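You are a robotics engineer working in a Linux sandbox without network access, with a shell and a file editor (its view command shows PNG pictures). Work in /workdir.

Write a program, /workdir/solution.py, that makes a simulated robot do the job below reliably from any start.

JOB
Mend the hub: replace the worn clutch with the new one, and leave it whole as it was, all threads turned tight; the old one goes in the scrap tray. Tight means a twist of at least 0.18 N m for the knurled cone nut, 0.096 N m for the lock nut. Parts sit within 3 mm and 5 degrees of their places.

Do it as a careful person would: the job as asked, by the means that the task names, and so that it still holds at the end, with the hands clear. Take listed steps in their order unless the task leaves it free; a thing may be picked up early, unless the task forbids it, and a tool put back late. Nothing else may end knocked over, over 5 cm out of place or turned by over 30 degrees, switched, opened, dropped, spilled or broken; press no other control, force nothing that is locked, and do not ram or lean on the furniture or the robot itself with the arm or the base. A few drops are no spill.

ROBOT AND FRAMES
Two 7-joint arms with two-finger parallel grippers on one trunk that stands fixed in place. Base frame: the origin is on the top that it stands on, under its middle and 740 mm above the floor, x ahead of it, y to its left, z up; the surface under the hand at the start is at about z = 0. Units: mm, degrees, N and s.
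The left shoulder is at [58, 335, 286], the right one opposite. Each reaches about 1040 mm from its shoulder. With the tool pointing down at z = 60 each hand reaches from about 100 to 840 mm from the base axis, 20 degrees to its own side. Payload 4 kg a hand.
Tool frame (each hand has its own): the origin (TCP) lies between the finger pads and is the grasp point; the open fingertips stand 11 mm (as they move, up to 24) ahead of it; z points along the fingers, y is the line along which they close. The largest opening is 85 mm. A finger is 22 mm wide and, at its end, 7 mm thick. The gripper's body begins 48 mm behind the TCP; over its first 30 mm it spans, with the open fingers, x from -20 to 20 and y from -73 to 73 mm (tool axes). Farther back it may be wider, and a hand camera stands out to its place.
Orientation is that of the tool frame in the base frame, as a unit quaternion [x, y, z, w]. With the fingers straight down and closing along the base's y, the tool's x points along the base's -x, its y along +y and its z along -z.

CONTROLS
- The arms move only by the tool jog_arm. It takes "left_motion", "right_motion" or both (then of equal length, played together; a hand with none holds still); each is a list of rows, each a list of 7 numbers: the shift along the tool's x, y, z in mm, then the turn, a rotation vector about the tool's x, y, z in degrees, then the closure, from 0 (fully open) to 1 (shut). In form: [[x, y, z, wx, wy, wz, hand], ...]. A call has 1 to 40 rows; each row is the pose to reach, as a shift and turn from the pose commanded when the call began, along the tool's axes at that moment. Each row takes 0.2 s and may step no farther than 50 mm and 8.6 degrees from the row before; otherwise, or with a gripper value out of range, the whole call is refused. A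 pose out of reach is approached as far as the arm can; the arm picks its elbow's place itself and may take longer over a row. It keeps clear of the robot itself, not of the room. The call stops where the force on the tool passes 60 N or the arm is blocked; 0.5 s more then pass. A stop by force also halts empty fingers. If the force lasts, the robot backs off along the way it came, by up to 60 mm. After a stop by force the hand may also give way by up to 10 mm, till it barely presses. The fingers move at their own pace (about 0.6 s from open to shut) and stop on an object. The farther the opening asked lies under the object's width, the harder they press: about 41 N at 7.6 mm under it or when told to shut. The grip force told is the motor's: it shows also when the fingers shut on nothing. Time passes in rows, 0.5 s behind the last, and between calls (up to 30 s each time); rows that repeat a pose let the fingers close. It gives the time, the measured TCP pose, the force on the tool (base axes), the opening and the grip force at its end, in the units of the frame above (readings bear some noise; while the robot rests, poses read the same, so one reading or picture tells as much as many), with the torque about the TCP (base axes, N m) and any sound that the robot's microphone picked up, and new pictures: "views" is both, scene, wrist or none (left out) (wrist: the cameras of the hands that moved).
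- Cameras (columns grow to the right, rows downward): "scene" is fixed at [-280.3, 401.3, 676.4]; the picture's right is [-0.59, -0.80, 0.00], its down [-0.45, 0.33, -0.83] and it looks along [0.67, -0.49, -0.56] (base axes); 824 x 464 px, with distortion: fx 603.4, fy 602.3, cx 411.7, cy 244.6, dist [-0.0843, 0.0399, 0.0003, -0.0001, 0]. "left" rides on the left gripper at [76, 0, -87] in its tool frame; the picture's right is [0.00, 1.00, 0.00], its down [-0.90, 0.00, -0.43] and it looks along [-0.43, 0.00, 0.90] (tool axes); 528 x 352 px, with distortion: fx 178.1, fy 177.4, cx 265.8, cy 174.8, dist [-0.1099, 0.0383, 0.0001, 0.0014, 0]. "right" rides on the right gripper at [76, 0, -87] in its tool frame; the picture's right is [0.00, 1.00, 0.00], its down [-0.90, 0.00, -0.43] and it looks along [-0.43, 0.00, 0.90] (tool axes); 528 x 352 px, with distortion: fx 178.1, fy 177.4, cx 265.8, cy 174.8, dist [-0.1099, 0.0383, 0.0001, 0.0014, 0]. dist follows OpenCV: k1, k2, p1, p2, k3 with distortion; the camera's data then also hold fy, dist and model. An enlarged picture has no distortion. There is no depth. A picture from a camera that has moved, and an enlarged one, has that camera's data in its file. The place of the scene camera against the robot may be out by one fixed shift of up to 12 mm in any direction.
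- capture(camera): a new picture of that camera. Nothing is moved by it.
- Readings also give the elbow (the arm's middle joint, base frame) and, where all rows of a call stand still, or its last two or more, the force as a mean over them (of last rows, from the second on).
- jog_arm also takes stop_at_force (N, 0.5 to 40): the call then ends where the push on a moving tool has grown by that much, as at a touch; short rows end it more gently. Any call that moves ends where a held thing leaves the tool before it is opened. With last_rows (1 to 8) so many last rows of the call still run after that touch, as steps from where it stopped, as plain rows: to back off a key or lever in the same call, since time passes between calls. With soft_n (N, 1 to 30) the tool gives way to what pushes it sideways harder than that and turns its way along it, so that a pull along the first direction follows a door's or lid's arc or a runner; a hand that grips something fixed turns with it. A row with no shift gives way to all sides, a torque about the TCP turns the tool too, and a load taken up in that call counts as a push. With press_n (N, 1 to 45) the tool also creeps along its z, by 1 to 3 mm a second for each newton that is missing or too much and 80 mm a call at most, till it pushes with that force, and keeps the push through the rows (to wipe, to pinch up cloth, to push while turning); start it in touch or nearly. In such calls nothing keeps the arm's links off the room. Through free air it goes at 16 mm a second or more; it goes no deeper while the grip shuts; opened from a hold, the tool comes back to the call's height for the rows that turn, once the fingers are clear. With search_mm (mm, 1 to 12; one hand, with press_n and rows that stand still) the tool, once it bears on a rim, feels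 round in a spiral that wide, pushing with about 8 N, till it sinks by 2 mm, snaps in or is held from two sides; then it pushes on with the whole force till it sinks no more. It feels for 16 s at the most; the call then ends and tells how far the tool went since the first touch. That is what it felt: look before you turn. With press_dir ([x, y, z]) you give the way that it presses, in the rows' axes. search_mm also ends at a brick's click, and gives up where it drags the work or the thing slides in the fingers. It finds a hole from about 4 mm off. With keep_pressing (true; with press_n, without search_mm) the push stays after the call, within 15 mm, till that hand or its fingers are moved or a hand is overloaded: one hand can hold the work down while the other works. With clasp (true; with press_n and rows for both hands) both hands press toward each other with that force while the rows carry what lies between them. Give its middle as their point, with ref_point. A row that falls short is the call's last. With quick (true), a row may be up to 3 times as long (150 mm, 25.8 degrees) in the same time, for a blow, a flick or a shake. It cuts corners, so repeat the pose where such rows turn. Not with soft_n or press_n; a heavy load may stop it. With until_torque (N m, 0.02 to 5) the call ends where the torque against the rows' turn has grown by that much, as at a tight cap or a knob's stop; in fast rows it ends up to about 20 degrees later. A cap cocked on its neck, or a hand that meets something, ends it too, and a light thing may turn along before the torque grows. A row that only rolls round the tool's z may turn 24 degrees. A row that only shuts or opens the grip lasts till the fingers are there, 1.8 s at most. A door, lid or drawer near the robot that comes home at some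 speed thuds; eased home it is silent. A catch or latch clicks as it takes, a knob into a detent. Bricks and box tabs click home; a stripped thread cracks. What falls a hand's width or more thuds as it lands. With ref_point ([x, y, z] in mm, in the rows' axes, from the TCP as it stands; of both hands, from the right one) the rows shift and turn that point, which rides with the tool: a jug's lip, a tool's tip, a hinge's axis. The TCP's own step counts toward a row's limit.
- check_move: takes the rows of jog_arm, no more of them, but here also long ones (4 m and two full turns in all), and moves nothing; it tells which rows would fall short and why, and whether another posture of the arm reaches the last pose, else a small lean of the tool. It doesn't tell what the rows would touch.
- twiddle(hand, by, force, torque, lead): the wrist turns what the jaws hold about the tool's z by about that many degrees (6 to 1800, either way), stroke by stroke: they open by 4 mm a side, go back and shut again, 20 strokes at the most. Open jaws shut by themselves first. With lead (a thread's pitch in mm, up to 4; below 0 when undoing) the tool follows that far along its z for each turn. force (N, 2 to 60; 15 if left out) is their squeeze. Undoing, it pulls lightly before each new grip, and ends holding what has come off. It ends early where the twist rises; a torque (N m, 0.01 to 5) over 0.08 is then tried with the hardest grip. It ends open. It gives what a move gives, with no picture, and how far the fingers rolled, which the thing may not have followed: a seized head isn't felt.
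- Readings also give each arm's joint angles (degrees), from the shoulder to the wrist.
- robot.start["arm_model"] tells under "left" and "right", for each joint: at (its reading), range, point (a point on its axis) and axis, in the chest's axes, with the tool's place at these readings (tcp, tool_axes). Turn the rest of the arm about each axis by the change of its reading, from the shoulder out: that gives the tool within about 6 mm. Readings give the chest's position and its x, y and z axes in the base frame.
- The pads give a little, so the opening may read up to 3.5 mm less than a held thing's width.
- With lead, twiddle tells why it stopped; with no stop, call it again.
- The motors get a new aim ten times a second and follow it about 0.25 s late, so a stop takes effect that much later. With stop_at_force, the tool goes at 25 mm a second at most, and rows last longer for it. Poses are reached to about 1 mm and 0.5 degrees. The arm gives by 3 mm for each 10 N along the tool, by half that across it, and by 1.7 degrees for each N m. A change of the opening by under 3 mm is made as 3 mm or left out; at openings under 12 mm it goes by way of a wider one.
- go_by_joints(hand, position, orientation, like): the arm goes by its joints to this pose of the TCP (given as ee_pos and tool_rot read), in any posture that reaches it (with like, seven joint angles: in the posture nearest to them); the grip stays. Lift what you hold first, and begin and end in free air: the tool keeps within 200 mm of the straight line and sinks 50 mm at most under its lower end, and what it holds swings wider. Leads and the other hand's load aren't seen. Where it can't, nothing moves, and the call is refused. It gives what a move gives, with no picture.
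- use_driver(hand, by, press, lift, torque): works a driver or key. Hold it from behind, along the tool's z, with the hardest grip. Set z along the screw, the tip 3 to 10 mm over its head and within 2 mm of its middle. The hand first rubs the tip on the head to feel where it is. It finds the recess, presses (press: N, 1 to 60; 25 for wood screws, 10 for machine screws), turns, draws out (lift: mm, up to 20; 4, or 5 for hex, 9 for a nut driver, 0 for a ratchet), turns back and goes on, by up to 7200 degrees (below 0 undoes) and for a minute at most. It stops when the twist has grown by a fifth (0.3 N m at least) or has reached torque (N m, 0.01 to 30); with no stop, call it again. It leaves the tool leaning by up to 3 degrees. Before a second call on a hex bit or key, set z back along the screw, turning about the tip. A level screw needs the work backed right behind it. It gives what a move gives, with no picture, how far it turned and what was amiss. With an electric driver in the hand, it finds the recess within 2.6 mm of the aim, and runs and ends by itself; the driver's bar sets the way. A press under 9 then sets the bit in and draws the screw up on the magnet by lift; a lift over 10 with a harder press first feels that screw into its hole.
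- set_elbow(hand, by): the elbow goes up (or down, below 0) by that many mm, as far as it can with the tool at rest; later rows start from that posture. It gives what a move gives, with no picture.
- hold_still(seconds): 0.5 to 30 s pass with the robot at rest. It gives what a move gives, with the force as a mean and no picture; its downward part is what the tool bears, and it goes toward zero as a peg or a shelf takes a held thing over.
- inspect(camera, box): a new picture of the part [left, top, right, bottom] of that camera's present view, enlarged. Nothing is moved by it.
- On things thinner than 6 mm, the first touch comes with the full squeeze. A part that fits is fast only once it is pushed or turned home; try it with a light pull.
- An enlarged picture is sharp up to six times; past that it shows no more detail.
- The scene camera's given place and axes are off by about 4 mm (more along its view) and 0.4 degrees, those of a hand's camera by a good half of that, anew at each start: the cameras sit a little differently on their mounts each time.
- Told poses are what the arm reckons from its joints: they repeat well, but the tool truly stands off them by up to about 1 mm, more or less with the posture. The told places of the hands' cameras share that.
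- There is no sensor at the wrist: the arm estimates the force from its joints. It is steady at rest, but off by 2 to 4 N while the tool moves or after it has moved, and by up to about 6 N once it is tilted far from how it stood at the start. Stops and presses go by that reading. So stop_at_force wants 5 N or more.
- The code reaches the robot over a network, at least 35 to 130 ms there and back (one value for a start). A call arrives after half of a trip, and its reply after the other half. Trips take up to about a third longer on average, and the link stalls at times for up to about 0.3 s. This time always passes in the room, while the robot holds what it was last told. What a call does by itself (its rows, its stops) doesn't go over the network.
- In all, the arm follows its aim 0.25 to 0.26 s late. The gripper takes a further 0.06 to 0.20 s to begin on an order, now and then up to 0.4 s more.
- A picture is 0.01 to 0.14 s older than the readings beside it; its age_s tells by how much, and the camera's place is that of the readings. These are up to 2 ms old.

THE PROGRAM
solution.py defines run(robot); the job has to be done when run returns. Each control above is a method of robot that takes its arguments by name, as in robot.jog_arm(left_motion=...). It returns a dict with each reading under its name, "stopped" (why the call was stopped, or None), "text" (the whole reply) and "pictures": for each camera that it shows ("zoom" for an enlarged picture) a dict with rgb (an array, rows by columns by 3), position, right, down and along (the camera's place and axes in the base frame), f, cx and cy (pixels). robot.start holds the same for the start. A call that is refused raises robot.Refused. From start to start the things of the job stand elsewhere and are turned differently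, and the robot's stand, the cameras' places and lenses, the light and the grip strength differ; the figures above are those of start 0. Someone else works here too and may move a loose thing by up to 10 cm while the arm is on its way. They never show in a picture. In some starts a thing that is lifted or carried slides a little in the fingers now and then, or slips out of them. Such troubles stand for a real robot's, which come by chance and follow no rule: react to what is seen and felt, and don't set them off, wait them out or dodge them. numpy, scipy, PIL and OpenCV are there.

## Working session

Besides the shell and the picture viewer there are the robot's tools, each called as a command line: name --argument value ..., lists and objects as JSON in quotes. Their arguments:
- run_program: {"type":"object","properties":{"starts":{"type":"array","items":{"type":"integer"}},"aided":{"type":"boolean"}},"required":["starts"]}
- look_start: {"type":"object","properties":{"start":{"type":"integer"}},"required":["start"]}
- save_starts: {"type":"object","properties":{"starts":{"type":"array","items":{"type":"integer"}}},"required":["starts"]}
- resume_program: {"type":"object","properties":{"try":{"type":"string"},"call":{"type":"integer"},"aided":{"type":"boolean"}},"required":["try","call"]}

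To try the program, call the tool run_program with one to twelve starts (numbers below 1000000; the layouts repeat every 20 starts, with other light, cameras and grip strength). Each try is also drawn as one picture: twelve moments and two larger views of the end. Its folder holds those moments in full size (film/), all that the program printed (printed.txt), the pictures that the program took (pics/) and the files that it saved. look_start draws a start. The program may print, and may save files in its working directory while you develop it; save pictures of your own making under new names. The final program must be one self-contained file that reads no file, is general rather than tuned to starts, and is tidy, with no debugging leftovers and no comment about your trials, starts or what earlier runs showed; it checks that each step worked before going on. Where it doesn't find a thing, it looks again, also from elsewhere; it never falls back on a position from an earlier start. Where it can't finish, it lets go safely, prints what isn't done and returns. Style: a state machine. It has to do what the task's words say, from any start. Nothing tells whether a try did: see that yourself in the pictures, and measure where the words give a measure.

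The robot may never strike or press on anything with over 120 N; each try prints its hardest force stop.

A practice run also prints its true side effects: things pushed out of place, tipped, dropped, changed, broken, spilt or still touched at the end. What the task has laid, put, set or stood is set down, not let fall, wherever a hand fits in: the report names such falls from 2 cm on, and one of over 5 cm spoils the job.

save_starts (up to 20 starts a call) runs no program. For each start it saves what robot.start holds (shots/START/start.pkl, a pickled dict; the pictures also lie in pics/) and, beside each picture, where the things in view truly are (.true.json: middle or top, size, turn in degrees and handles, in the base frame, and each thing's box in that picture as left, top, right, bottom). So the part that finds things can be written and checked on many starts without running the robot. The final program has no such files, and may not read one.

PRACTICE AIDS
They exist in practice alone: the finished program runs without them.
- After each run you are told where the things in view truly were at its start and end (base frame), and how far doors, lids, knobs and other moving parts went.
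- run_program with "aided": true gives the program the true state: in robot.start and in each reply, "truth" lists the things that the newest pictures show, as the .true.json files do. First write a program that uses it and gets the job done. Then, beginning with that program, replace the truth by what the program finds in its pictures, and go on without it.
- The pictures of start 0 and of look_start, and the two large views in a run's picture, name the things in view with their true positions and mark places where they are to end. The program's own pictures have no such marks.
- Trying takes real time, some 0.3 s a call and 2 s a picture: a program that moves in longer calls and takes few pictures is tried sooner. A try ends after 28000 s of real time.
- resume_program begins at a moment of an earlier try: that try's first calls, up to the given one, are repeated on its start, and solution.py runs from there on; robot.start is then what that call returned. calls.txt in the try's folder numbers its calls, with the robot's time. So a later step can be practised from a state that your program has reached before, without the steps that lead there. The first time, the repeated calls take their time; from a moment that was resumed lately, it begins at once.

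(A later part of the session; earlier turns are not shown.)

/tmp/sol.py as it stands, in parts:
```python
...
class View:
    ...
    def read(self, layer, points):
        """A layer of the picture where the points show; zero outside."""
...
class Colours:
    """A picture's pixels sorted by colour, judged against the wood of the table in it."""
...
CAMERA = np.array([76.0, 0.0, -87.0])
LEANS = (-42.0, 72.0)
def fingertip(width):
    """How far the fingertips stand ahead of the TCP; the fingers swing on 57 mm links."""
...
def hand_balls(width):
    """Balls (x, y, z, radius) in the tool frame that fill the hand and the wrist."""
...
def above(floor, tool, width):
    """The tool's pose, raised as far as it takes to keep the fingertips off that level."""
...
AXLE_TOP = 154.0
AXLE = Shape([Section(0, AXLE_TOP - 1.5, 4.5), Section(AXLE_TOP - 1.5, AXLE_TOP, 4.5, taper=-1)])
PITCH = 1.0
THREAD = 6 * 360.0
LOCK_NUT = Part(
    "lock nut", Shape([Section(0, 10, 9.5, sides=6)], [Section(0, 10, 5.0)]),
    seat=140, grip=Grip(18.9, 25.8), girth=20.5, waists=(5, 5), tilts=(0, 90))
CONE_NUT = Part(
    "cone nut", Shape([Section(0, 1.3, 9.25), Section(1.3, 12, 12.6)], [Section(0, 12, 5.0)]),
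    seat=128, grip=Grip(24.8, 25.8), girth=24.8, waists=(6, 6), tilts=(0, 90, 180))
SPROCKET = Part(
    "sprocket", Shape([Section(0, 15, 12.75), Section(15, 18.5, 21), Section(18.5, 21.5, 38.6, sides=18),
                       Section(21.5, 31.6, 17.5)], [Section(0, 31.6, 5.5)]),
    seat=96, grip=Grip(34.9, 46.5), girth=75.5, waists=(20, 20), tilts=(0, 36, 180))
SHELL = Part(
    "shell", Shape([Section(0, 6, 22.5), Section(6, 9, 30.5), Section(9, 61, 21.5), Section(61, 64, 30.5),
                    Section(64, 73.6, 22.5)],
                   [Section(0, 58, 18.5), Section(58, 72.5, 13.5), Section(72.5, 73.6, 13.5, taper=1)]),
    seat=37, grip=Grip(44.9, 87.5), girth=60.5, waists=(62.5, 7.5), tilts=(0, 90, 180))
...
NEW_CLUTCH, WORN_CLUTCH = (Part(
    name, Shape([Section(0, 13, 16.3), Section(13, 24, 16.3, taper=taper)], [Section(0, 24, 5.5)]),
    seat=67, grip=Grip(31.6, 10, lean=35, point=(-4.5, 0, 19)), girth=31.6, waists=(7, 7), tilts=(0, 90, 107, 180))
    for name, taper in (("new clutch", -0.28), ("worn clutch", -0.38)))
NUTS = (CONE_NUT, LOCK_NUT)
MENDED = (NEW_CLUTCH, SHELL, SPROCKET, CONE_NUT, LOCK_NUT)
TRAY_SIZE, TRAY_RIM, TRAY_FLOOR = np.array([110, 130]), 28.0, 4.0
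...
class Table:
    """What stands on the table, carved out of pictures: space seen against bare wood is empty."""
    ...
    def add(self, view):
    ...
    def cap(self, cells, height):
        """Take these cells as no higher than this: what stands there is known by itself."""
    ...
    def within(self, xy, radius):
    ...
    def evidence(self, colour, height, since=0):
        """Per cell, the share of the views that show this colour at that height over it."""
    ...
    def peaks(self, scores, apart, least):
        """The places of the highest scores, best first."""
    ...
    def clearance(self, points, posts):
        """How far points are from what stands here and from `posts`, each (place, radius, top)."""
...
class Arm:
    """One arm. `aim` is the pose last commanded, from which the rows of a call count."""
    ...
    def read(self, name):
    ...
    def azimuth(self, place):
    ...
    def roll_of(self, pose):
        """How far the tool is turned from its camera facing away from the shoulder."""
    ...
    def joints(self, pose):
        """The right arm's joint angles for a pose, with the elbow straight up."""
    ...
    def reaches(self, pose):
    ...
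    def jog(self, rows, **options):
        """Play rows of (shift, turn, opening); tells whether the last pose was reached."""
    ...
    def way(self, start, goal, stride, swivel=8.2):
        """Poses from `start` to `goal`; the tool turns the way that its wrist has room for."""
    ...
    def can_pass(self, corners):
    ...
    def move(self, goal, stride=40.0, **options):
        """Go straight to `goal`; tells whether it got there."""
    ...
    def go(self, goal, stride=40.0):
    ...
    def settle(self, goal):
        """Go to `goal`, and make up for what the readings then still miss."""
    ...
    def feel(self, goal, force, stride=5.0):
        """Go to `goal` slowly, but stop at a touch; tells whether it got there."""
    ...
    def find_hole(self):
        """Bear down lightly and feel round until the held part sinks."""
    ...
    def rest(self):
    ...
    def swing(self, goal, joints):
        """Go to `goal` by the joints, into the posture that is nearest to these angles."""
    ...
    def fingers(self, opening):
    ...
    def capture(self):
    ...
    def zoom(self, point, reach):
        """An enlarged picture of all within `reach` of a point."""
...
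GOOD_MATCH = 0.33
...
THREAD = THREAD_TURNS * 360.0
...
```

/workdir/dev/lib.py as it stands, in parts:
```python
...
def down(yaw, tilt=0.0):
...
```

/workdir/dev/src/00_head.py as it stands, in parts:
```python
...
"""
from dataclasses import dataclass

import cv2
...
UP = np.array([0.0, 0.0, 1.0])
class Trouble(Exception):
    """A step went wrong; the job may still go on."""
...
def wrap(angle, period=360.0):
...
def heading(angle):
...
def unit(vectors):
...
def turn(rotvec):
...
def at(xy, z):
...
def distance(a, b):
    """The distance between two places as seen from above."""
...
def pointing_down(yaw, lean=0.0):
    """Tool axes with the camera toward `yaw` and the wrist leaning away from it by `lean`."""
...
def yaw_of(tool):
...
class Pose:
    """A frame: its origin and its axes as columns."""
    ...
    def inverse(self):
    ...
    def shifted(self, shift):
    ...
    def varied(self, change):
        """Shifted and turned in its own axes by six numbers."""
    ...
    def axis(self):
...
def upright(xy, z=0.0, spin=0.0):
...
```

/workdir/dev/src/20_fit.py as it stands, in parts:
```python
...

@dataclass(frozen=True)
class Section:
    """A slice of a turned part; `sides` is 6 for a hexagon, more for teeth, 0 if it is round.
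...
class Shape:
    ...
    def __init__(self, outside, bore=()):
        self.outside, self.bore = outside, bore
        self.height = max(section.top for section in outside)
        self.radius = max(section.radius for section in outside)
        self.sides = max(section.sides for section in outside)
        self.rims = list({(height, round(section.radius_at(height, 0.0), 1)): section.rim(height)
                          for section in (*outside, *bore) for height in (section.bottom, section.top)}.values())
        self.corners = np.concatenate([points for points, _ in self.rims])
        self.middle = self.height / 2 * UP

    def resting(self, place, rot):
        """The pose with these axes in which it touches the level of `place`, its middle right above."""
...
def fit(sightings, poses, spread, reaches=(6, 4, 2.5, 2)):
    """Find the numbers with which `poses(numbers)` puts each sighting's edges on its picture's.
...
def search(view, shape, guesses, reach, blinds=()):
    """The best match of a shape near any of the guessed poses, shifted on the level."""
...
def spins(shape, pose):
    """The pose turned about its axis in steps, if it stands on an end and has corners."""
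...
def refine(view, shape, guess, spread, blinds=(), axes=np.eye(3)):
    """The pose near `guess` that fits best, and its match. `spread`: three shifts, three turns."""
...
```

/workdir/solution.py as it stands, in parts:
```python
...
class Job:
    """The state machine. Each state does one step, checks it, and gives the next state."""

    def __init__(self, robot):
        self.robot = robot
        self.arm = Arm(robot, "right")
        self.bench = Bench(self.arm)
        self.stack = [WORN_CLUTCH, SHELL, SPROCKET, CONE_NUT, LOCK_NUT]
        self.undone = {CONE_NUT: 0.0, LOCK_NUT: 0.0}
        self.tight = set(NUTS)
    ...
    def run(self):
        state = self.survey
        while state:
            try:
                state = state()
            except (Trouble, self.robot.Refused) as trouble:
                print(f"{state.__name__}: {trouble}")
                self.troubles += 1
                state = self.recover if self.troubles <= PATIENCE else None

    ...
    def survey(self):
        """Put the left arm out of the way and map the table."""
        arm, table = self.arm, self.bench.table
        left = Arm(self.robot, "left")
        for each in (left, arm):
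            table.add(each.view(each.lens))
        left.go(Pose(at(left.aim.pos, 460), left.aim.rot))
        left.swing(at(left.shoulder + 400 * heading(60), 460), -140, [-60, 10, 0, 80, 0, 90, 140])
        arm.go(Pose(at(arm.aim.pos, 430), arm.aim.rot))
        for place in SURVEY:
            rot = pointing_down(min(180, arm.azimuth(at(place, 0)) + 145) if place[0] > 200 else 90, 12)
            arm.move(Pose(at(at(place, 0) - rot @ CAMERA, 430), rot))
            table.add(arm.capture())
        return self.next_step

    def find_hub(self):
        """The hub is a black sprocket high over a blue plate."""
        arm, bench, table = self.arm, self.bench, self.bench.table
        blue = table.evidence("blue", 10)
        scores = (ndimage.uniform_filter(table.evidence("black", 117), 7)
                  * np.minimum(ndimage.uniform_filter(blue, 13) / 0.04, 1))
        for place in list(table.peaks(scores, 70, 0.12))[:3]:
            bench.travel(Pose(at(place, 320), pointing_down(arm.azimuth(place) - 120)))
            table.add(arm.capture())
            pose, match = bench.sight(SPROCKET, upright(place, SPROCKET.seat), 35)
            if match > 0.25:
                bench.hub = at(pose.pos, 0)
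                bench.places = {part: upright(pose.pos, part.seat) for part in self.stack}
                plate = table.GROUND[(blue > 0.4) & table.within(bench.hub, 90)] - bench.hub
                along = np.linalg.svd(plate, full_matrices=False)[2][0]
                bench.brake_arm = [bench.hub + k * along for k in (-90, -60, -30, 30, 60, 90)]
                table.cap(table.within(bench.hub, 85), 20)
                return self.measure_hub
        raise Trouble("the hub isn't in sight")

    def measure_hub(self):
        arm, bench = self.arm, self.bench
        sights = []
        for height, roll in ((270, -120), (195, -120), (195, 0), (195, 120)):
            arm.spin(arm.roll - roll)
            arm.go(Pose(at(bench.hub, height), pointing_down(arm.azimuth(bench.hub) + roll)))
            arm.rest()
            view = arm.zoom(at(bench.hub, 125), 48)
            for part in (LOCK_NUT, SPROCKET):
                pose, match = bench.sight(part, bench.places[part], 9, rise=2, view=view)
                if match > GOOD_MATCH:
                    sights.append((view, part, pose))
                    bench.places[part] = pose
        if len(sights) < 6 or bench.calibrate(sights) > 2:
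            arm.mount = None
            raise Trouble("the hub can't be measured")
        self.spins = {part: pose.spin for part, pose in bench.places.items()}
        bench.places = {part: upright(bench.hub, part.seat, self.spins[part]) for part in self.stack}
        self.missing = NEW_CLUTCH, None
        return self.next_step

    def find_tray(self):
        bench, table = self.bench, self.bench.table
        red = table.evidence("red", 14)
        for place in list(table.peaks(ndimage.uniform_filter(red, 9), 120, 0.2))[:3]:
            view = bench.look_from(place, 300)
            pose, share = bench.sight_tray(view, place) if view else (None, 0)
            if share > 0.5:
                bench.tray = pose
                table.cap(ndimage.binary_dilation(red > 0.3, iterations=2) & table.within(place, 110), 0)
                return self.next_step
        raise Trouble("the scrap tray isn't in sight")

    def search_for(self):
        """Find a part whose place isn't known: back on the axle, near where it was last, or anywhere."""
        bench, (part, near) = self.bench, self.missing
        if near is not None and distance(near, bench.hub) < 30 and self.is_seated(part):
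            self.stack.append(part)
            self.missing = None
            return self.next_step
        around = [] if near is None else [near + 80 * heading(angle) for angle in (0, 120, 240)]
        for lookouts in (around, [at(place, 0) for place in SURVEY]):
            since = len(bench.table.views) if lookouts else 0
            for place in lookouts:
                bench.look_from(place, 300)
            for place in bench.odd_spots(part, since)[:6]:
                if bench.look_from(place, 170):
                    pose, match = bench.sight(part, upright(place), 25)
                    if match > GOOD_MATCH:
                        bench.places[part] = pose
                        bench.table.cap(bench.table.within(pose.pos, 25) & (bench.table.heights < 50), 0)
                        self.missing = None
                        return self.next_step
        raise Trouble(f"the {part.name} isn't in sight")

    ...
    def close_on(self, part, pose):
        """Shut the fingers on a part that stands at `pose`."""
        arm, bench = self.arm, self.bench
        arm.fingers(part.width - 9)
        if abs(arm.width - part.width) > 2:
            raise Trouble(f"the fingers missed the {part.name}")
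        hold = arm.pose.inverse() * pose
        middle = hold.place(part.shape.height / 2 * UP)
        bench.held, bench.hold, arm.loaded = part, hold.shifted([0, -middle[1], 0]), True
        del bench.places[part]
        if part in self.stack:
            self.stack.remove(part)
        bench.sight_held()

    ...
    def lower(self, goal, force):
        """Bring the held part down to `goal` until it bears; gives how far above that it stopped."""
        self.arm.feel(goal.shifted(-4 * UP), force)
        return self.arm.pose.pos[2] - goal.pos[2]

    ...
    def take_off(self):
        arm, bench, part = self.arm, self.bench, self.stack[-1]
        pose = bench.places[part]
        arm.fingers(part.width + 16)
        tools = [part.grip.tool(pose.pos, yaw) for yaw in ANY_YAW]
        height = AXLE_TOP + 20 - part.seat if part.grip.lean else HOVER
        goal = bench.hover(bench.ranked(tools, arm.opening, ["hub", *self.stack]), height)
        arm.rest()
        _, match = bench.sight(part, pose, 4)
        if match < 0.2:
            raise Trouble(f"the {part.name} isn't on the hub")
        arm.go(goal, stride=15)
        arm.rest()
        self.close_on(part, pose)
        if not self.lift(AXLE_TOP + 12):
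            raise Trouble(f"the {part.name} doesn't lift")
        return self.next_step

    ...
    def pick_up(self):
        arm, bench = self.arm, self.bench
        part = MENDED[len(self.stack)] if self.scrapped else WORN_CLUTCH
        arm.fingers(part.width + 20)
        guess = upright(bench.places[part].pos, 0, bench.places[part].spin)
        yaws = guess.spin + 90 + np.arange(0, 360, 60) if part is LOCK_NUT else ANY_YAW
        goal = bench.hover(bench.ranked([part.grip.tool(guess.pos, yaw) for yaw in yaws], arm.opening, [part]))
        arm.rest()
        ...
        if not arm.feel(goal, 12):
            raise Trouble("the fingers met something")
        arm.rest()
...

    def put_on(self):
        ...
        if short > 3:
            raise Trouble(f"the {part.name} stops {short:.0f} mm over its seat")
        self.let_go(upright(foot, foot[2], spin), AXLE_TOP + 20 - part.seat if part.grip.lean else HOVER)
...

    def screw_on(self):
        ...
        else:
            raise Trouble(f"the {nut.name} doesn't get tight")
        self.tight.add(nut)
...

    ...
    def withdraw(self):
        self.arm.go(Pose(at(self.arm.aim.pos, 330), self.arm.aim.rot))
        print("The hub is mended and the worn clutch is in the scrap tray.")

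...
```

```bash
cd /workdir; cat > dev/src/50_bench.py <<'E'
# ---------------------------------------------------------------- the bench: where things are, and ways among them

HOVER = 55.0
HIGH = 320.0
ANY_YAW = np.arange(0, 360, 10.0)
SURVEY = ((250, -300), (250, -80), (250, 140), (130, 50))
OUTSKIRTS = ((60, -130), (430, -330), (470, -80), (430, 150), (250, 300), (40, 200))


class Bench:
    """The working arm with all that is known of the things around it."""

    def __init__(self, arm):
        self.arm = arm
        self.table = Table()
        self.hub = None
        self.brake_arm = []
        self.tray = None
        self.places = {}
        self.held = None
        self.hold = None
        self.goal = None
        self.shunned = []

    def on_hub(self, pose):
        return self.hub is not None and distance(pose.pos, self.hub) < 6

    def in_tray(self, place, margin=0.0):
        return np.all(np.abs(self.tray.inverse().place(place))[..., :2] < TRAY_SIZE / 2 + margin, axis=-1)

    # -- room

    def posts(self, without=()):
        """The known things as upright cylinders: (place, radius, top)."""
        posts = []
        for part, pose in self.places.items():
            if part not in without:
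                corners, middle = pose.place(part.shape.corners), pose.place(part.shape.middle)
                posts.append((middle, np.linalg.norm((corners - middle)[:, :2], axis=1).max(), corners[:, 2].max()))
        if self.tray is not None and "tray" not in without:
            posts += [(self.tray.place([x, y, 0]), 35, TRAY_RIM) for x in (-27, 27) for y in (-37, 0, 37)]
        if self.hub is not None and "hub" not in without:
            posts += [(self.hub, 6, AXLE_TOP), (self.hub, 20, 67)]
            if "brake arm" not in without:
                posts += [(place, 20, 38) for place in self.brake_arm]
        return posts

    def room(self, poses, width, without=()):
        """For each pose of the tool, the clearance of each ball of the hand."""
        balls = hand_balls(width)
        points = np.array([pose.place(balls[:, :3]) for pose in poses])
        return self.table.clearance(points, self.posts(without)) - balls[:, 3]

    def is_clear(self, poses):
        """Whether the hand and its load have room at all these poses."""
        if self.held:
            load = np.array([(pose * self.hold).place(self.held.shape.corners[::7]) for pose in poses])
            if self.table.clearance(load, self.posts()).min() < 9:
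                return False
        return self.room(poses, self.arm.opening).min() > 15

    def ranked(self, poses, width, without=(), least=0.0):
        """The poses that the arm reaches from above with at least that clearance, the best first."""
        arm, ranked = self.arm, []
        for pose in filter(arm.reaches, poses):
            room = self.room([pose.shifted(rise * UP) for rise in (0, 40, 100)], width, without)
            if room.min() >= least and not any(pose.near(other, 20, 19) for other in self.shunned):
                strain = abs(arm.roll_of(pose) - arm.roll) / 100 + (arm.joints(pose)[6] / 110) ** 4
                ranked.append(((np.maximum(35 - room, 0) ** 2).sum() / 100 + strain, pose))
        return [pose for _, pose in sorted(ranked, key=lambda entry: entry[0])]

    def free_spots(self, part):
        """Bare places near the hub, in easy reach, with room for the hand on all sides; the best first."""
        table, ground = self.table, self.table.GROUND
        room = np.minimum(table.clearance(ground, self.posts()), table.clearance(ground + 120 * UP, []) - 30)
        room -= part.shape.radius
        reach = np.linalg.norm(ground[..., :2] - self.arm.shoulder[:2], axis=-1)
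        scores = np.minimum(room, 72) - 0.12 * np.linalg.norm(ground - self.hub, axis=-1)
        usable = (room > 15) & (reach > 300) & (reach < 600) & (ground[..., 0] > 100) & (np.abs(ground[..., 1]) < 340)
        return list(table.peaks(np.where(usable, scores, -999), 60, -999))[:6]

    # -- ways

    def route(self, goal):
        """The corners of a way up, across at the lowest level that is clear, and down."""
        arm = self.arm
        lowest = max(arm.aim.pos[2], goal.pos[2])
        for level in np.arange(lowest, max(lowest + 1, 440), 20):
            start, end = (Pose(at(pose.pos, level), pose.rot) for pose in (arm.aim, goal))
            if self.is_clear([start] + arm.way(start, end, 15)):
                break
        return [start, end, goal]

    def travel(self, goal):
        for pose in self.route(goal):
            if not pose.near(self.arm.aim, 0.2, 0.1):
                self.arm.go(pose, stride=30 if self.held else 45)

    def straighten(self, toward):
        """Rise, and go by the joints into a posture with the elbow straight up, high over a pose."""
        arm, level = self.arm, HIGH + (60 if self.held else 0)
        if arm.aim.pos[2] < level - 15:
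            arm.move(Pose(at(arm.aim.pos, level), pointing_down(yaw_of(arm.aim.rot))))
        if arm.aim.pos[2] < level - 15:
            raise Trouble("the arm can't rise")
        reach = np.clip(distance(toward.pos, arm.shoulder), 330, 540)
        goal = arm.over(arm.shoulder + reach * heading(arm.azimuth(toward.pos)), level,
                        np.clip(arm.roll_of(toward), -125, 125))
        arm.swing(goal, arm.joints(goal))

    def approach(self, ranked, height):
        """Go that high over the first of the ranked poses that the arm can really take, and give it."""
        if not ranked:
            return None
        for afresh in [True] if self.arm.askew and not self.held else [False, True]:
            if afresh:
                self.straighten(ranked[0])
            for pose in ranked[:14]:
                if self.arm.can_pass(self.route(pose.shifted(height * UP)) + [pose]):
                    self.goal = pose
                    self.travel(pose.shifted(height * UP))
                    return pose
        return None

    def placings(self, spot, tilt, steepest=LEANS[1]):
        """The tool's poses at which the held part rests on a spot at that tilt."""
        upright_lean = np.degrees(np.arctan2(self.hold.axis[0], -self.hold.axis[2]))
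        leans = [wrap(upright_lean + side * tilt) for side in (-1, 1)]
        lean = min(leans, key=lambda lean: abs(lean - 15))
        if not LEANS[0] - 8 < lean < steepest + 8:
            return []
        rots = [pointing_down(yaw, np.clip(lean, LEANS[0], steepest)) for yaw in ANY_YAW]
        tools = [self.held.shape.resting(spot, rot @ self.hold.rot) * self.hold.inverse() for rot in rots]
        return [above(spot[2], tool, self.arm.width) for tool in tools]

    # -- looking

    def look_from(self, place, height):
        """Put the camera over a place, with the TCP at that height or more; tells whether it got there."""
        rots = [pointing_down(yaw, 12) for yaw in ANY_YAW[::2]]
        ranked = [self.ranked([Pose(at(place - rot @ CAMERA, height + rise), rot) for rot in rots],
                              self.arm.opening, least=10)[:4] for rise in (0, 60, 120)]
        return self.approach(sum(ranked, []), 0) is not None

    def sweeps(self, near=None):
        """Look ever more widely; after each round, give the number of the first view that counts."""
        rounds = [SURVEY, OUTSKIRTS]
        if near is None:
            yield 0
        else:
            rounds.insert(0, [near + 90 * heading(angle) for angle in (0, 90, 180, 270)])
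        since = len(self.table.views)
        for places in rounds:
            for place in places:
                if self.look_from(at(place, 0), 300):
                    self.table.add(self.arm.capture())
            yield since

    def odd_spots(self, part, since):
        """Places where the views agree on a small thing that isn't known."""
        table, ground = self.table, self.table.GROUND
        odd = table.evidence("odd", min(part.shape.height, 30) * 0.8, since)
        scores = ndimage.gaussian_filter(odd, part.shape.radius / 22) - 0.7 * ndimage.median_filter(odd, 9)
        known = [(place, radius, 60) for place, radius, _ in self.posts(["tray", "brake arm"])]
        scores *= (table.clearance(ground + 45 * UP, known) > 8) & table.within(self.hub, 480)
        scores *= np.where(self.in_tray(ground, 20) & ~self.in_tray(ground, -15), 0.3, 1)
        return list(table.peaks(scores, 45, 0.15))

    def blinds(self, part, pose):
        """What hides a part that sits on the hub."""
        if not self.on_hub(pose):
            return []
        over = [(other.shape, upright(pose.pos, other.seat, where.spin))
                for other, where in self.places.items() if self.on_hub(where) and other.seat > part.seat]
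        return over + [(AXLE, upright(pose.pos))]

    def fit_part(self, view, part, guesses, reach, rise):
        """A part's best pose within `reach` of the guesses and about `rise` of their height, and its match."""
        shape = part.shape
        pose, _ = search(view, shape, guesses, reach, self.blinds(part, guesses[0]))
        spin = 4 if shape.sides or not pose.on_end else 0.01
        return refine(view, shape, pose, [2, 2, rise, 0.01, 0.01, spin], self.blinds(part, pose))

    def sight(self, part, guess, reach, rise=1.0):
        """Look for a part near a guessed pose; gives its pose and how well it matches."""
        view = self.arm.zoom(guess.place(part.shape.middle), part.shape.size + reach + 5)
        return self.fit_part(view, part, spins(part.shape, guess), reach, rise)

    def identify(self, part, place):
        """Look for a part near a place, however it may lie; gives its pose and how well it matches."""
        shape, fits = part.shape, []
        place = at(place, TRAY_FLOOR if self.in_tray(place) else 0)
        view = self.arm.zoom(place + shape.middle, shape.size + 28)
        for tilt in part.tilts:
            poses = [shape.resting(place, turn(way * UP) @ turn([0, tilt, 0])) for way in ANY_YAW]
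            guesses = spins(shape, poses[0]) if poses[0].on_end else poses
            fits.append(self.fit_part(view, part, guesses, 25, self.unevenness(place)))
        return max(fits, key=lambda fit: fit[1])

    def unevenness(self, place):
        """How unsure the height of the ground is: near the hub a part may lie on its plate."""
        return 3.0 if distance(place, self.hub) < 80 else 0.3

    def sight_held(self):
        """Look how the held part sits in the fingers, and note it if it has slid."""
        arm, shape = self.arm, self.held.shape
        view = arm.zoom((arm.aim * self.hold).place(shape.middle), shape.size + 12)
        tool, grasp = arm.pose, Pose(np.array([0, 0, fingertip(arm.width) - 8]), np.eye(3))
        slides = [grasp.varied([0, 0, 0, 0, pitch, 0]) * grasp.inverse() for pitch in (0, -8, 8)]
        guesses = [(tool * slide * self.hold).shifted(-drop * UP) for slide in slides for drop in (0, 3, 6, -3)]
        fits = [refine(view, shape, search(view, shape, some, 7)[0], [2, 0.5, 2, 0.5, 3, 3 if shape.sides else 0.01],
                       axes=tool.rot) for some in (guesses[:1], guesses[1:])]
        pose, match = fits[fits[1][1] > fits[0][1] + 0.03]
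        hold, ends = tool.inverse() * pose, [0 * UP, shape.height * UP]
        if match > FAIR_MATCH and np.linalg.norm(hold.place(ends) - self.hold.place(ends), axis=1).max() > 2:
            self.hold = hold

    def sight_tray(self, near):
        """Lay the tray's outline over the red near a place, and note its pose; tells whether it is there."""
        view, line = self.arm.capture(), np.arange(-220, 221, 2.5)
        plane = at(near, TRAY_RIM) + np.stack(np.meshgrid(line, line, [0.0], indexing="ij"), -1)[:, :, 0]
        red = view.read((2.0 * Colours(view).red - 1) * (view.covered == 0), plane)
        patch = plane[52:-52, 52:-52] - at(near, TRAY_RIM)
        best = 0.4
        for spin in range(0, 180, 5):
            outline = np.all(np.abs(patch @ turn(spin * UP))[..., :2] <= TRAY_SIZE / 2, axis=-1)
            share = cv2.filter2D(red, -1, outline.astype(np.float32), borderType=cv2.BORDER_CONSTANT) / outline.sum()
            if share.max() > best:
                best, self.tray = share.max(), upright(plane[np.unravel_index(share.argmax(), share.shape)], 0, spin)
        return best > 0.4

    def calibrate(self, sights):
        """From the same parts seen at several turns of the wrist: the hub's axis and the camera's true seat."""
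        def misses(numbers):
            mount = upright((0, 0)).varied(numbers[:6])
            rows = [numbers[:6] / [2, 2, 3, 0.25, 0.25, 0.25]]
            for view, part, pose in sights:
                mark = 0.7 * part.shape.height
                seen = view.pose.inverse().place(pose.place(mark * UP))
                miss = (view.told * mount).inverse().place(at(numbers[6:], part.seat + mark)) - seen
                depth = miss @ unit(seen)
                rows += [(miss - depth * unit(seen)) / 0.3, [depth * part.shape.radius / 25]]
            return np.concatenate(rows)

        result = least_squares(misses, [0] * 6 + list(sights[-1][2].pos[:2]), loss="soft_l1")
        agreed = np.sqrt(np.mean(result.fun ** 2)) < 2
        if agreed:
            self.arm.mount, self.hub = upright((0, 0)).varied(result.x[:6]), at(result.x[6:], 0)
        return agreed


E
cat > dev/src/60_job.py <<'E'
# ---------------------------------------------------------------- the job

STROKE = 240.0
PATIENCE = 14


class Job:
    """The state machine. Each state does one step, checks it, and gives the next state."""

    def __init__(self, robot):
        self.robot = robot
        self.arm = Arm(robot, "right")
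        self.bench = Bench(self.arm)
        self.surveyed = False
        self.stack = [WORN_CLUTCH, SHELL, SPROCKET, CONE_NUT, LOCK_NUT]
        self.undone = {nut: 0.0 for nut in NUTS}
        self.tight = set(NUTS)
        self.missing = {NEW_CLUTCH: None}
        self.first_spins = {}
        self.last_yaws = {}
        self.regrip = False

    def run(self):
        state, troubles = self.next_step, 0
        while state:
            try:
                state = state()
            except (Trouble, self.robot.Refused) as trouble:
                print(f"{state.__name__}: {trouble}")
                troubles += 1
                state = self.recover if troubles <= PATIENCE else self.give_up

    @property
    def scrapped(self):
        pose = self.bench.places.get(WORN_CLUTCH)
        return pose is not None and self.bench.in_tray(pose.place(WORN_CLUTCH.shape.middle))

    @property
    def wanted(self):
        """The part that is to go to its place next."""
        if not self.scrapped:
            return WORN_CLUTCH
        return MENDED[len(self.stack)] if len(self.stack) < len(MENDED) else None

    def next_step(self):
        bench, top = self.bench, self.stack[-1] if self.stack else None
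        if not self.surveyed:
            return self.survey
        if self.arm.mount is None:
            return self.find_hub
        if bench.tray is None:
            return self.find_tray
        if bench.held is WORN_CLUTCH:
            return self.scrap
        if bench.held:
            return self.put_on if bench.held is self.wanted and not self.regrip else self.set_down
        if self.missing:
            return self.search_for
        if WORN_CLUTCH in self.stack:
            return self.unscrew if top in NUTS and self.undone[top] <= THREAD else self.take_off
        if top in NUTS and top not in self.tight:
            return self.screw_on
        return self.pick_up if self.wanted else self.check

    # -- finding things

    def survey(self):
        """Put the left arm out of the way and map the table."""
        arm, table = self.arm, self.bench.table
        left = Arm(self.robot, "left")
        if not table.views:
            for each in (left, arm):
                table.add(each.view(each.lens))
            left.move(Pose(at(left.aim.pos, 460), left.aim.rot))
        left.swing(left.over(left.shoulder + 400 * heading(60), 460, -140), [-60, 10, 0, 80, 0, 90, 140])
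        arm.go(Pose(at(arm.aim.pos, 430), arm.aim.rot))
        for place in SURVEY:
            rot = pointing_down(min(180, arm.azimuth(at(place, 0)) + 145) if place[0] > 200 else 90, 12)
            arm.move(Pose(at(at(place, 0) - rot @ CAMERA, 430), rot))
            table.add(arm.capture())
        self.surveyed = True
        return self.next_step

    def find_hub(self):
        """The hub is a black sprocket high over a blue plate."""
        arm, bench, table = self.arm, self.bench, self.bench.table
        for _ in bench.sweeps():
            blue = table.evidence("blue", 10)
            scores = (ndimage.uniform_filter(table.evidence("black", 117), 7)
                      * np.minimum(ndimage.uniform_filter(blue, 13) / 0.04, 1))
            for place in list(table.peaks(scores, 70, 0.12))[:3]:
                plate = table.GROUND[(blue > 0.4) & table.within(place, 100)]
                if len(plate) < 3 or not arm.reaches(arm.over(place, HIGH, -120)):
                    continue
                bench.straighten(arm.over(place, HIGH, -120))
                table.add(arm.capture())
                pose, match = bench.sight(SPROCKET, upright(place, SPROCKET.seat), 35)
                if match > FAIR_MATCH:
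                    bench.hub = at(pose.pos, 0)
                    bench.places = {part: upright(pose.pos, part.seat) for part in self.stack}
                    along = np.linalg.svd(plate - bench.hub, full_matrices=False)[2][0]
                    bench.brake_arm = [bench.hub + k * along for k in (-90, -60, -30, 30, 60, 90)]
                    table.cap(table.within(bench.hub, 85), 20)
                    return self.measure_hub
        return self.stop("the hub isn't in sight")

    def measure_hub(self):
        arm, bench = self.arm, self.bench
        sights = []
        for height, roll in ((270, -120), (195, -120), (195, 0), (195, 120)):
            arm.spin(arm.roll - roll)
            arm.go(arm.over(bench.hub, height, roll))
            view = arm.zoom(at(bench.hub, 125), 48)
            for part in (LOCK_NUT, SPROCKET):
                pose, match = bench.fit_part(view, part, spins(part.shape, bench.places[part]), 9, rise=2)
                if match > GOOD_MATCH:
                    sights.append((view, part, pose))
                    bench.places[part] = pose
        if len(sights) < 6 or not bench.calibrate(sights):
            raise Trouble("the hub can't be measured")
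        self.first_spins = {part: pose.spin for part, pose in bench.places.items()}
        bench.places = {part: upright(bench.hub, part.seat, self.first_spins[part]) for part in self.stack}
        return self.next_step

    def find_tray(self):
        bench, table = self.bench, self.bench.table
        for since in bench.sweeps():
            red = table.evidence("red", 14, since)
            for place in list(table.peaks(ndimage.uniform_filter(red, 9), 120, 0.2))[:3]:
                if bench.look_from(place, 300) and bench.sight_tray(place):
                    table.cap(ndimage.binary_dilation(red > 0.3, iterations=2) & table.within(place, 110), 0)
                    return self.next_step
        return self.stop("the scrap tray isn't in sight")

    def search_for(self):
        """Find a part whose place isn't known: near where it was last, or anywhere on the table."""
        bench = self.bench
        part, near = next(iter(self.missing.items()))

        def places():
            if near is not None and distance(near, bench.hub) > 40:
                yield near
            for since in bench.sweeps(near):
                yield from bench.odd_spots(part, since)[:6]

        for place in places():
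            if bench.look_from(place, 130 + part.shape.height):
                pose, match = bench.identify(part, place)
                if match > GOOD_MATCH:
                    bench.places[part] = pose
                    bench.table.cap(bench.table.within(pose.pos, 30) & (bench.table.heights < 60), 0)
                    del self.missing[part]
                    return self.next_step
        return self.stop(f"the {part.name} isn't in sight")

    # -- handling

    def resting(self, part):
        """A part's pose on the hub; a nut stands as high as it is undone."""
        known = self.bench.places.get(part)
        rise = np.clip(self.undone.get(part, 0), 0, THREAD) / 360 * PITCH
        return upright(self.bench.hub, part.seat + rise, known.spin if known else 0)

    def lose(self, part, near):
        self.bench.places.pop(part, None)
        self.missing[part] = near

    def close_on(self, part, pose, width):
        """Shut the fingers on a part at `pose`."""
        arm, bench = self.arm, self.bench
        arm.fingers(width - 10)
        if abs(arm.width - width) > 2.5:
            raise Trouble(f"the fingers missed the {part.name}")
        hold = arm.pose.inverse() * pose
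        bench.hold = hold.shifted([0, -hold.place(part.shape.middle)[1], 0])
        bench.held, arm.loaded = part, True
        bench.places.pop(part, None)
        self.missing.pop(part, None)
        if part in self.stack:
            self.stack.remove(part)

    def let_go(self, pose, rise):
        """Open the fingers on a part that is now at `pose`, and draw the hand up."""
        arm, bench = self.arm, self.bench
        part, bench.held, arm.loaded, self.regrip = bench.held, None, False, False
        bench.places[part], self.last_yaws[part] = pose, yaw_of(arm.aim.rot)
        if bench.on_hub(pose):
            self.stack.append(part)
        arm.fingers(arm.width + 14)
        arm.go(arm.aim.shifted(rise * UP), stride=25)

    def lift(self, height, force):
        """Lift the held part until it is all over that height; tells whether it came freely."""
        arm, bench = self.arm, self.bench
        lowest = (arm.aim * bench.hold).place(bench.held.shape.corners)[:, 2].min()
        return lowest > height or arm.feel(arm.aim.shifted((height - lowest) * UP), force)

    def lower(self, goal):
        """Bring the held part down to `goal` until it bears; gives how far above that it stopped."""
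        self.arm.feel(goal.shifted(-3.5 * UP), 9)
        return self.arm.pose.pos[2] - goal.pos[2]

    def put_down(self, place, aim):
        """Lower the held part, which hangs over a place, let go of it and see how it has come to rest."""
        arm, bench, part = self.arm, self.bench, self.bench.held
        bench.sight_held()
        pose = part.shape.resting(place, aim.rot @ bench.hold.rot)
        goal = above(place[2], pose * bench.hold.inverse(), arm.width)
        goal = goal.shifted((goal.pos[2] > (pose * bench.hold.inverse()).pos[2]) * 3.5 * UP)
        if self.lower(goal) > 15:
            raise Trouble(f"the {part.name} met something on its way down")
        self.let_go(pose, HOVER + 15)
        if pose.tilt < 20:
            bench.places[part], match = bench.sight(part, upright(place, place[2], pose.spin), 12, rise=0.3)
            if match > GOOD_MATCH:
                return
        self.lose(part, place)

    def over_the_axle(self, part):
        """How far over its grip on the hub the open hand is clear of the axle."""
        return AXLE_TOP + 20 - part.seat if part.grip.lean else HOVER - 10

    def reach_for(self, part, yaws):
        """Bring the open fingers round a part on the hub at one of these yaws; gives the part's pose."""
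        arm, bench, grip = self.arm, self.bench, part.grip
        guess = self.resting(part)
        arm.fingers(grip.opening)
        tools = [grip.tool(guess, yaw) for yaw in yaws]
        goal = bench.approach(bench.ranked(tools, grip.opening, ["hub", *self.stack], -5), self.over_the_axle(part))
        if goal is None:
            raise Trouble(f"the hand can't get at the {part.name}")
        seen, match = bench.sight(part, guess, 3)
        if match < FAIR_MATCH:
            raise Trouble(f"the {part.name} isn't on the hub")
        pose = upright(guess.pos, guess.pos[2], seen.spin if part.shape.sides else guess.spin)
        arm.settle(pose * guess.inverse() * goal)
        return pose

    def reach_for_nut(self, nut, roll):
        """Bring the open fingers round a nut with the wrist near that roll."""
        yaw = self.arm.azimuth(self.bench.hub) + roll
        yaws = nut.yaws(self.resting(nut))
        self.reach_for(nut, yaws[np.abs(wrap(yaws - yaw)) <= 180 / len(yaws) + 10])

    def stroke(self, nut, angle, squeeze):
        """Grip a nut and turn it along its thread; then open and turn back."""
        angles = np.linspace(0, angle, int(abs(angle) / 23.9) + 2)
        rows = [((0, 0, PITCH * a / 360), (0, 0, a), nut.grip.width - squeeze) for a in angles]
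        rows += [(rows[-1][0], (0, 0, a), nut.grip.width + 10) for a in angles[::-1]]
        if not self.arm.jog(rows):
            raise Trouble(f"the {nut.name} doesn't turn: {self.arm.reading['stopped'] or 'no room'}")

    def tighten(self, nut, squeeze):
        """Turn a nut on in small steps; tells whether it stopped so firmly that it forced the fingers apart."""
        arm, widths = self.arm, []
        arm.fingers(nut.grip.width - squeeze)
        if not arm.holds:
            raise Trouble(f"the fingers missed the {nut.name}")
        while len(widths) < STROKE / 10:
            arm.jog([((0, 0, 0), (0, 0, 10), arm.opening)] * 2)
            widths.append(arm.width)
            if widths[-1] > min(widths) + 0.5:
                return True
        arm.fingers(nut.grip.width + 10)
        arm.spin(-STROKE)
        return False

    # -- the steps

    def unscrew(self):
        nut = self.stack[-1]
        self.reach_for_nut(nut, -STROKE / 2)
        self.tight.discard(nut)
        while self.undone[nut] <= THREAD:
            self.stroke(nut, -STROKE, 9)
            self.undone[nut] += STROKE
        self.arm.go(self.arm.aim.shifted(self.over_the_axle(nut) * UP))
        return self.next_step

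    def take_off(self, part=None):
        part = part or self.stack[-1]
        pose = self.reach_for(part, part.yaws(self.resting(part)))
        self.close_on(part, pose, part.grip.width)
        if not self.lift(AXLE_TOP + 12, 20 if part in NUTS else 35):
            self.lower(part.grip.tool(pose, yaw_of(self.arm.aim.rot)))
            self.let_go(pose, self.over_the_axle(part))
            if part in NUTS:
                self.undone[part] = THREAD - STROKE
            raise Trouble(f"the {part.name} doesn't come off")
        return self.next_step

    def retake(self):
        """A part that slipped near the axle may have fallen back on it."""
        return self.take_off(list(self.missing)[-1])

    def set_down(self):
        """Put the held part on the table, as nearly upright as the hand can lean."""
        bench, part = self.bench, self.bench.held
        spots = bench.free_spots(part)
        for tilt in part.way_up:
            for spot in spots:
                goal = bench.approach(bench.ranked(bench.placings(spot, tilt), self.arm.width + 14, least=5), 30)
                if goal is not None:
                    self.put_down(spot, goal)
                    return self.next_step
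        raise Trouble(f"there is no place for the {part.name}")

    def scrap(self):
        bench, aimed = self.bench, at(self.bench.tray.pos, TRAY_FLOOR)
        tools = next(filter(None, (bench.placings(aimed, tilt, steepest=40) for tilt in WORN_CLUTCH.way_up)), [])
        goal = bench.approach(bench.ranked(tools, self.arm.width + 14, ["tray"], -5), 110)
        if goal is None:
            raise Trouble("the hand can't get to the scrap tray")
        if not bench.sight_tray(aimed):
            bench.tray = None
        elif distance(bench.tray.pos, aimed) < 15:
            self.arm.go(goal.shifted(40 * UP), stride=25)
            self.put_down(aimed, goal)
        return self.next_step

    def pick_up(self):
        arm, bench, part = self.arm, self.bench, self.wanted
        guess = bench.places[part]
        floor = max(guess.place(part.shape.corners)[:, 2].min(), 0)
        grips = part.grips(guess)
        if part in (SHELL, SPROCKET) and guess.tilt < 15 and part in self.last_yaws:
            grips.insert(0, (part.grip, [self.last_yaws[part]]))
        for least, (grip, yaws) in product((0, -8, -25), grips):
            tools = [above(floor, grip.tool(guess, yaw), grip.width) for yaw in yaws]
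            ranked = bench.ranked(tools, grip.opening, [part], least)
            if ranked:
                arm.fingers(grip.opening)
            goal = bench.approach(ranked, HOVER)
            if goal is not None:
                break
        else:
            raise Trouble(f"the hand can't get at the {part.name}")
        pose, match = bench.sight(part, guess, 14, bench.unevenness(guess.pos))
        if match < GOOD_MATCH:
            self.lose(part, guess.pos)
            return self.next_step
        bench.places[part] = pose
        goal = pose * guess.inverse() * goal
        arm.settle(goal.shifted(30 * UP))
        if not arm.feel(goal, 12) and arm.pose.pos[2] > goal.pos[2] + 3:
            raise Trouble("the fingers met something")
        arm.rest()
        self.close_on(part, pose, grip.width)
        self.regrip = grip is not part.grip
        self.lift(floor + 25, 20)
        return self.next_step

    def put_on(self):
        arm, bench, part = self.arm, self.bench, self.bench.held
        seat = self.resting(part)
        over = (AXLE_TOP + 4 - seat.pos[2]) * UP
        tools = [upright(seat.pos, seat.pos[2], self.first_spins.get(part, 0) + spin) * bench.hold.inverse()
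                 for spin in range(0, 360, 20)]
        first, others = (bench.ranked(some, part.grip.opening, ["hub", *self.stack], -5) for some in (tools[:1], tools))
        self.regrip = True
        goal = bench.approach(first * (part in (SHELL, SPROCKET)) + others, over[2] + 8)
        if goal is None:
            raise Trouble(f"the hand can't get the {part.name} to the hub")
        seat = goal * bench.hold
        bench.sight_held()
        goal = seat * bench.hold.inverse()
        if not goal.near(part.grip.tool(seat, yaw_of(goal.rot)), 7, 10):
            raise Trouble(f"the {part.name} has slid in the fingers")
        arm.settle(goal.shifted(over))
        if not arm.feel(goal.shifted(over - 9 * UP), 6, stride=1.5):
            arm.find_hole()
            goal = Pose(at(arm.aim.pos, goal.pos[2]), arm.aim.rot)
        short = self.lower(goal)
        if short > 3:
            raise Trouble(f"the {part.name} stops {short:.0f} mm over its seat")
        self.let_go(seat, self.over_the_axle(part))
        if bench.sight(part, seat, 3)[1] < FAIR_MATCH:
            self.stack.pop()
            self.lose(part, bench.hub)
            return self.retake
        return self.next_step

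    def screw_on(self):
        arm, bench, nut = self.arm, self.bench, self.stack[-1]
        squeeze = 6 if nut is LOCK_NUT else 9
        self.undone[nut] = min(self.undone[nut], THREAD)
        self.reach_for_nut(nut, STROKE / 2)
        while self.undone[nut] > 100:
            angle = min(STROKE, self.undone[nut] - 60)
            self.undone[nut] -= angle
            self.stroke(nut, angle, squeeze)
        if not any(self.tighten(nut, squeeze) for _ in range(6)):
            raise Trouble(f"the {nut.name} doesn't get tight")
        self.tight.add(nut)
        self.undone[nut] = 0.0
        bench.places[nut] = self.resting(nut)
        arm.fingers(nut.grip.opening)
        arm.go(arm.aim.shifted(self.over_the_axle(nut) * UP))
        return self.next_step

    def check(self):
        """The lock nut shows by its height that all under it is seated; the worn clutch has to be in the tray."""
        arm, bench = self.arm, self.bench
        bench.travel(arm.over(bench.hub, 205, np.clip(arm.roll, -120, 120)))
        pose, match = bench.sight(LOCK_NUT, self.resting(LOCK_NUT), 3, rise=3)
        if match < GOOD_MATCH or abs(pose.pos[2] - LOCK_NUT.seat) > 3:
            raise Trouble("the lock nut isn't on its seat")
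        place = bench.places[WORN_CLUTCH].place(WORN_CLUTCH.shape.middle)
        if bench.look_from(place, 170) and bench.identify(WORN_CLUTCH, place)[1] < FAIR_MATCH:
            self.lose(WORN_CLUTCH, place)
            bench.tray = None
            return self.next_step
        self.withdraw()
        print("The hub is mended and the worn clutch is in the scrap tray.")
        return None

    # -- troubles

    def recover(self):
        """Get the hand clear, and note a part that is gone from the fingers or a pose that failed."""
        arm, bench = self.arm, self.bench
        arm.rest()
        slipped = bench.held and not arm.holds
        if slipped:
            self.lose(bench.held, at((arm.pose * bench.hold).pos, 0))
            bench.held, arm.loaded, self.regrip = None, False, False
        elif bench.goal is not None:
            bench.shunned.append(bench.goal)
        bench.goal = None
        if bench.held:
            self.lift(AXLE_TOP + 12 if distance(arm.aim.pos, bench.hub) < 40 else 40, 35)
        else:
            arm.fingers(arm.width + 20 if arm.opening < arm.width - 2 or slipped else arm.opening)
            arm.move(Pose(at(arm.aim.pos, max(arm.aim.pos[2], 210)), arm.aim.rot), stride=20)
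        if slipped and distance(arm.aim.pos, bench.hub) < 120:
            return self.retake
        return self.next_step

    def withdraw(self):
        arm = self.arm
        arm.move(Pose(at(arm.aim.pos, max(arm.aim.pos[2], HIGH)), arm.aim.rot), stride=25)

    def stop(self, reason):
        print(f"Can't go on: {reason}.")
        return self.give_up

    def give_up(self):
        """Put down what is held, get the hand clear and tell what is left to do."""
        arm, bench = self.arm, self.bench
        with suppress(Trouble, self.robot.Refused):
            self.recover()
            if bench.held:
                self.set_down()
        with suppress(Trouble, self.robot.Refused):
            if bench.held:
                arm.loaded = False
                arm.feel(Pose(at(arm.aim.pos, 25), arm.aim.rot), 9)
                arm.fingers(arm.width + 14)
            self.withdraw()
        left = [] if bench.tray is not None and self.scrapped else ["the worn clutch isn't in the scrap tray"]
        left += [f"the {part.name} isn't on the hub" for part in MENDED if part not in self.stack]
        left += [f"the {nut.name} isn't tight" for nut in NUTS if nut in self.stack and nut not in self.tight]
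        print("Not done:", "; ".join(left or ["the last check of the hub failed"]))
        return None


def run(robot):
    Job(robot).run()
E
python3 - <<'E'
p='dev/src/00_head.py'; s=open(p).read()
s=s.replace("from dataclasses import dataclass\n","from contextlib import suppress\nfrom dataclasses import dataclass\nfrom itertools import product\n")
open(p,'w').write(s)
p='dev/src/20_fit.py'; s=open(p).read()
s=s.replace("        self.middle = self.height / 2 * UP\n","        self.middle = self.height / 2 * UP\n        self.size = np.linalg.norm(self.corners - self.middle, axis=1).max()\n")
s=s.replace("@dataclass(frozen=True)\nclass Section:","GOOD_MATCH, FAIR_MATCH = 0.3, 0.22\n\n\n@dataclass(frozen=True)\nclass Section:")
open(p,'w').write(s)
E
python3 dev/x3.py
```

```text
[71. 29.  0. 98. -0. 54. -1.] True [-1.1  0.6  0. ] [ 0. -0. -0.]
[ 51.  40.   0.  89. -32.  73. 134.] True [-0.8  1.1  0.2] [-0.  0. -0.]
[  88.   70.    0.   97.   49.   79. -169.] False [-1.2 -0.  -0.1] [-0. -0. -0.]
[ 11.  70.   0.  96. -48.  79. 169.] False [0.1 1.4 0. ] [-0.  0. -0.]
[  47.  111.    0.  157. -173.  158. -172.] False [-0.4  0.6 -0. ] [-0. -0.  0.]
[  47.   43.    0.   71.   -0.   66. -117.] True [-1.   1.1  0.1] [-0. -0. -0.]
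300 -40 [-120, -105, -90, -75, -60, -45, -30, -15, 0, 15, 30, 45, 60, 75, 90, 105, 120]
300 -20 [-105, -90, -75, -60, -45, -30, -15, 0, 15, 30, 45, 60, 75, 90, 105]
300 35 []
300 70 [-60, -45, 45, 60]
400 -40 [-135, -120, -105, -90, -75, -60, -45, -30, -15, 0, 15, 30, 45, 60, 75, 90, 105, 120, 135]
400 -20 [-120, -105, -90, -75, -60, -45, -30, -15, 0, 15, 30, 45, 60, 75, 90, 105, 120]
400 35 [-135, -120, -105, -90, -75, 75, 90, 105, 120, 135]
400 70 [-135, -120, -105, -45, 45, 105, 120, 135]
500 -40 [-150, -135, -120, -105, -90, -75, -60, -45, -30, -15, 0, 15, 30, 45, 60, 75, 90, 105, 120, 135, 150]
500 -20 [-135, -120, -105, -90, -75, -60, -45, -30, -15, 0, 15, 30, 45, 60, 75, 90, 105, 120, 135]
500 35 [-150, -135, -120, -105, -90, -75, -60, -45, 45, 60, 75, 90, 105, 120, 135, 150]
500 70 [-105, -90, -75, -30, 30, 75, 90, 105]
600 -40 [-150, -135, -120, -105, -90, -75, 75, 90, 105, 120, 135, 150]
600 -20 [-150, -135, -120, -105, -90, -75, -60, -45, -30, -15, 0, 15, 30, 45, 60, 75, 90, 105, 120, 135, 150]
600 35 [-120, -105, -90, -75, -60, -45, -30, 30, 45, 60, 75, 90, 105, 120]
600 70 [-90, -75, -60, 60, 75, 90]
```

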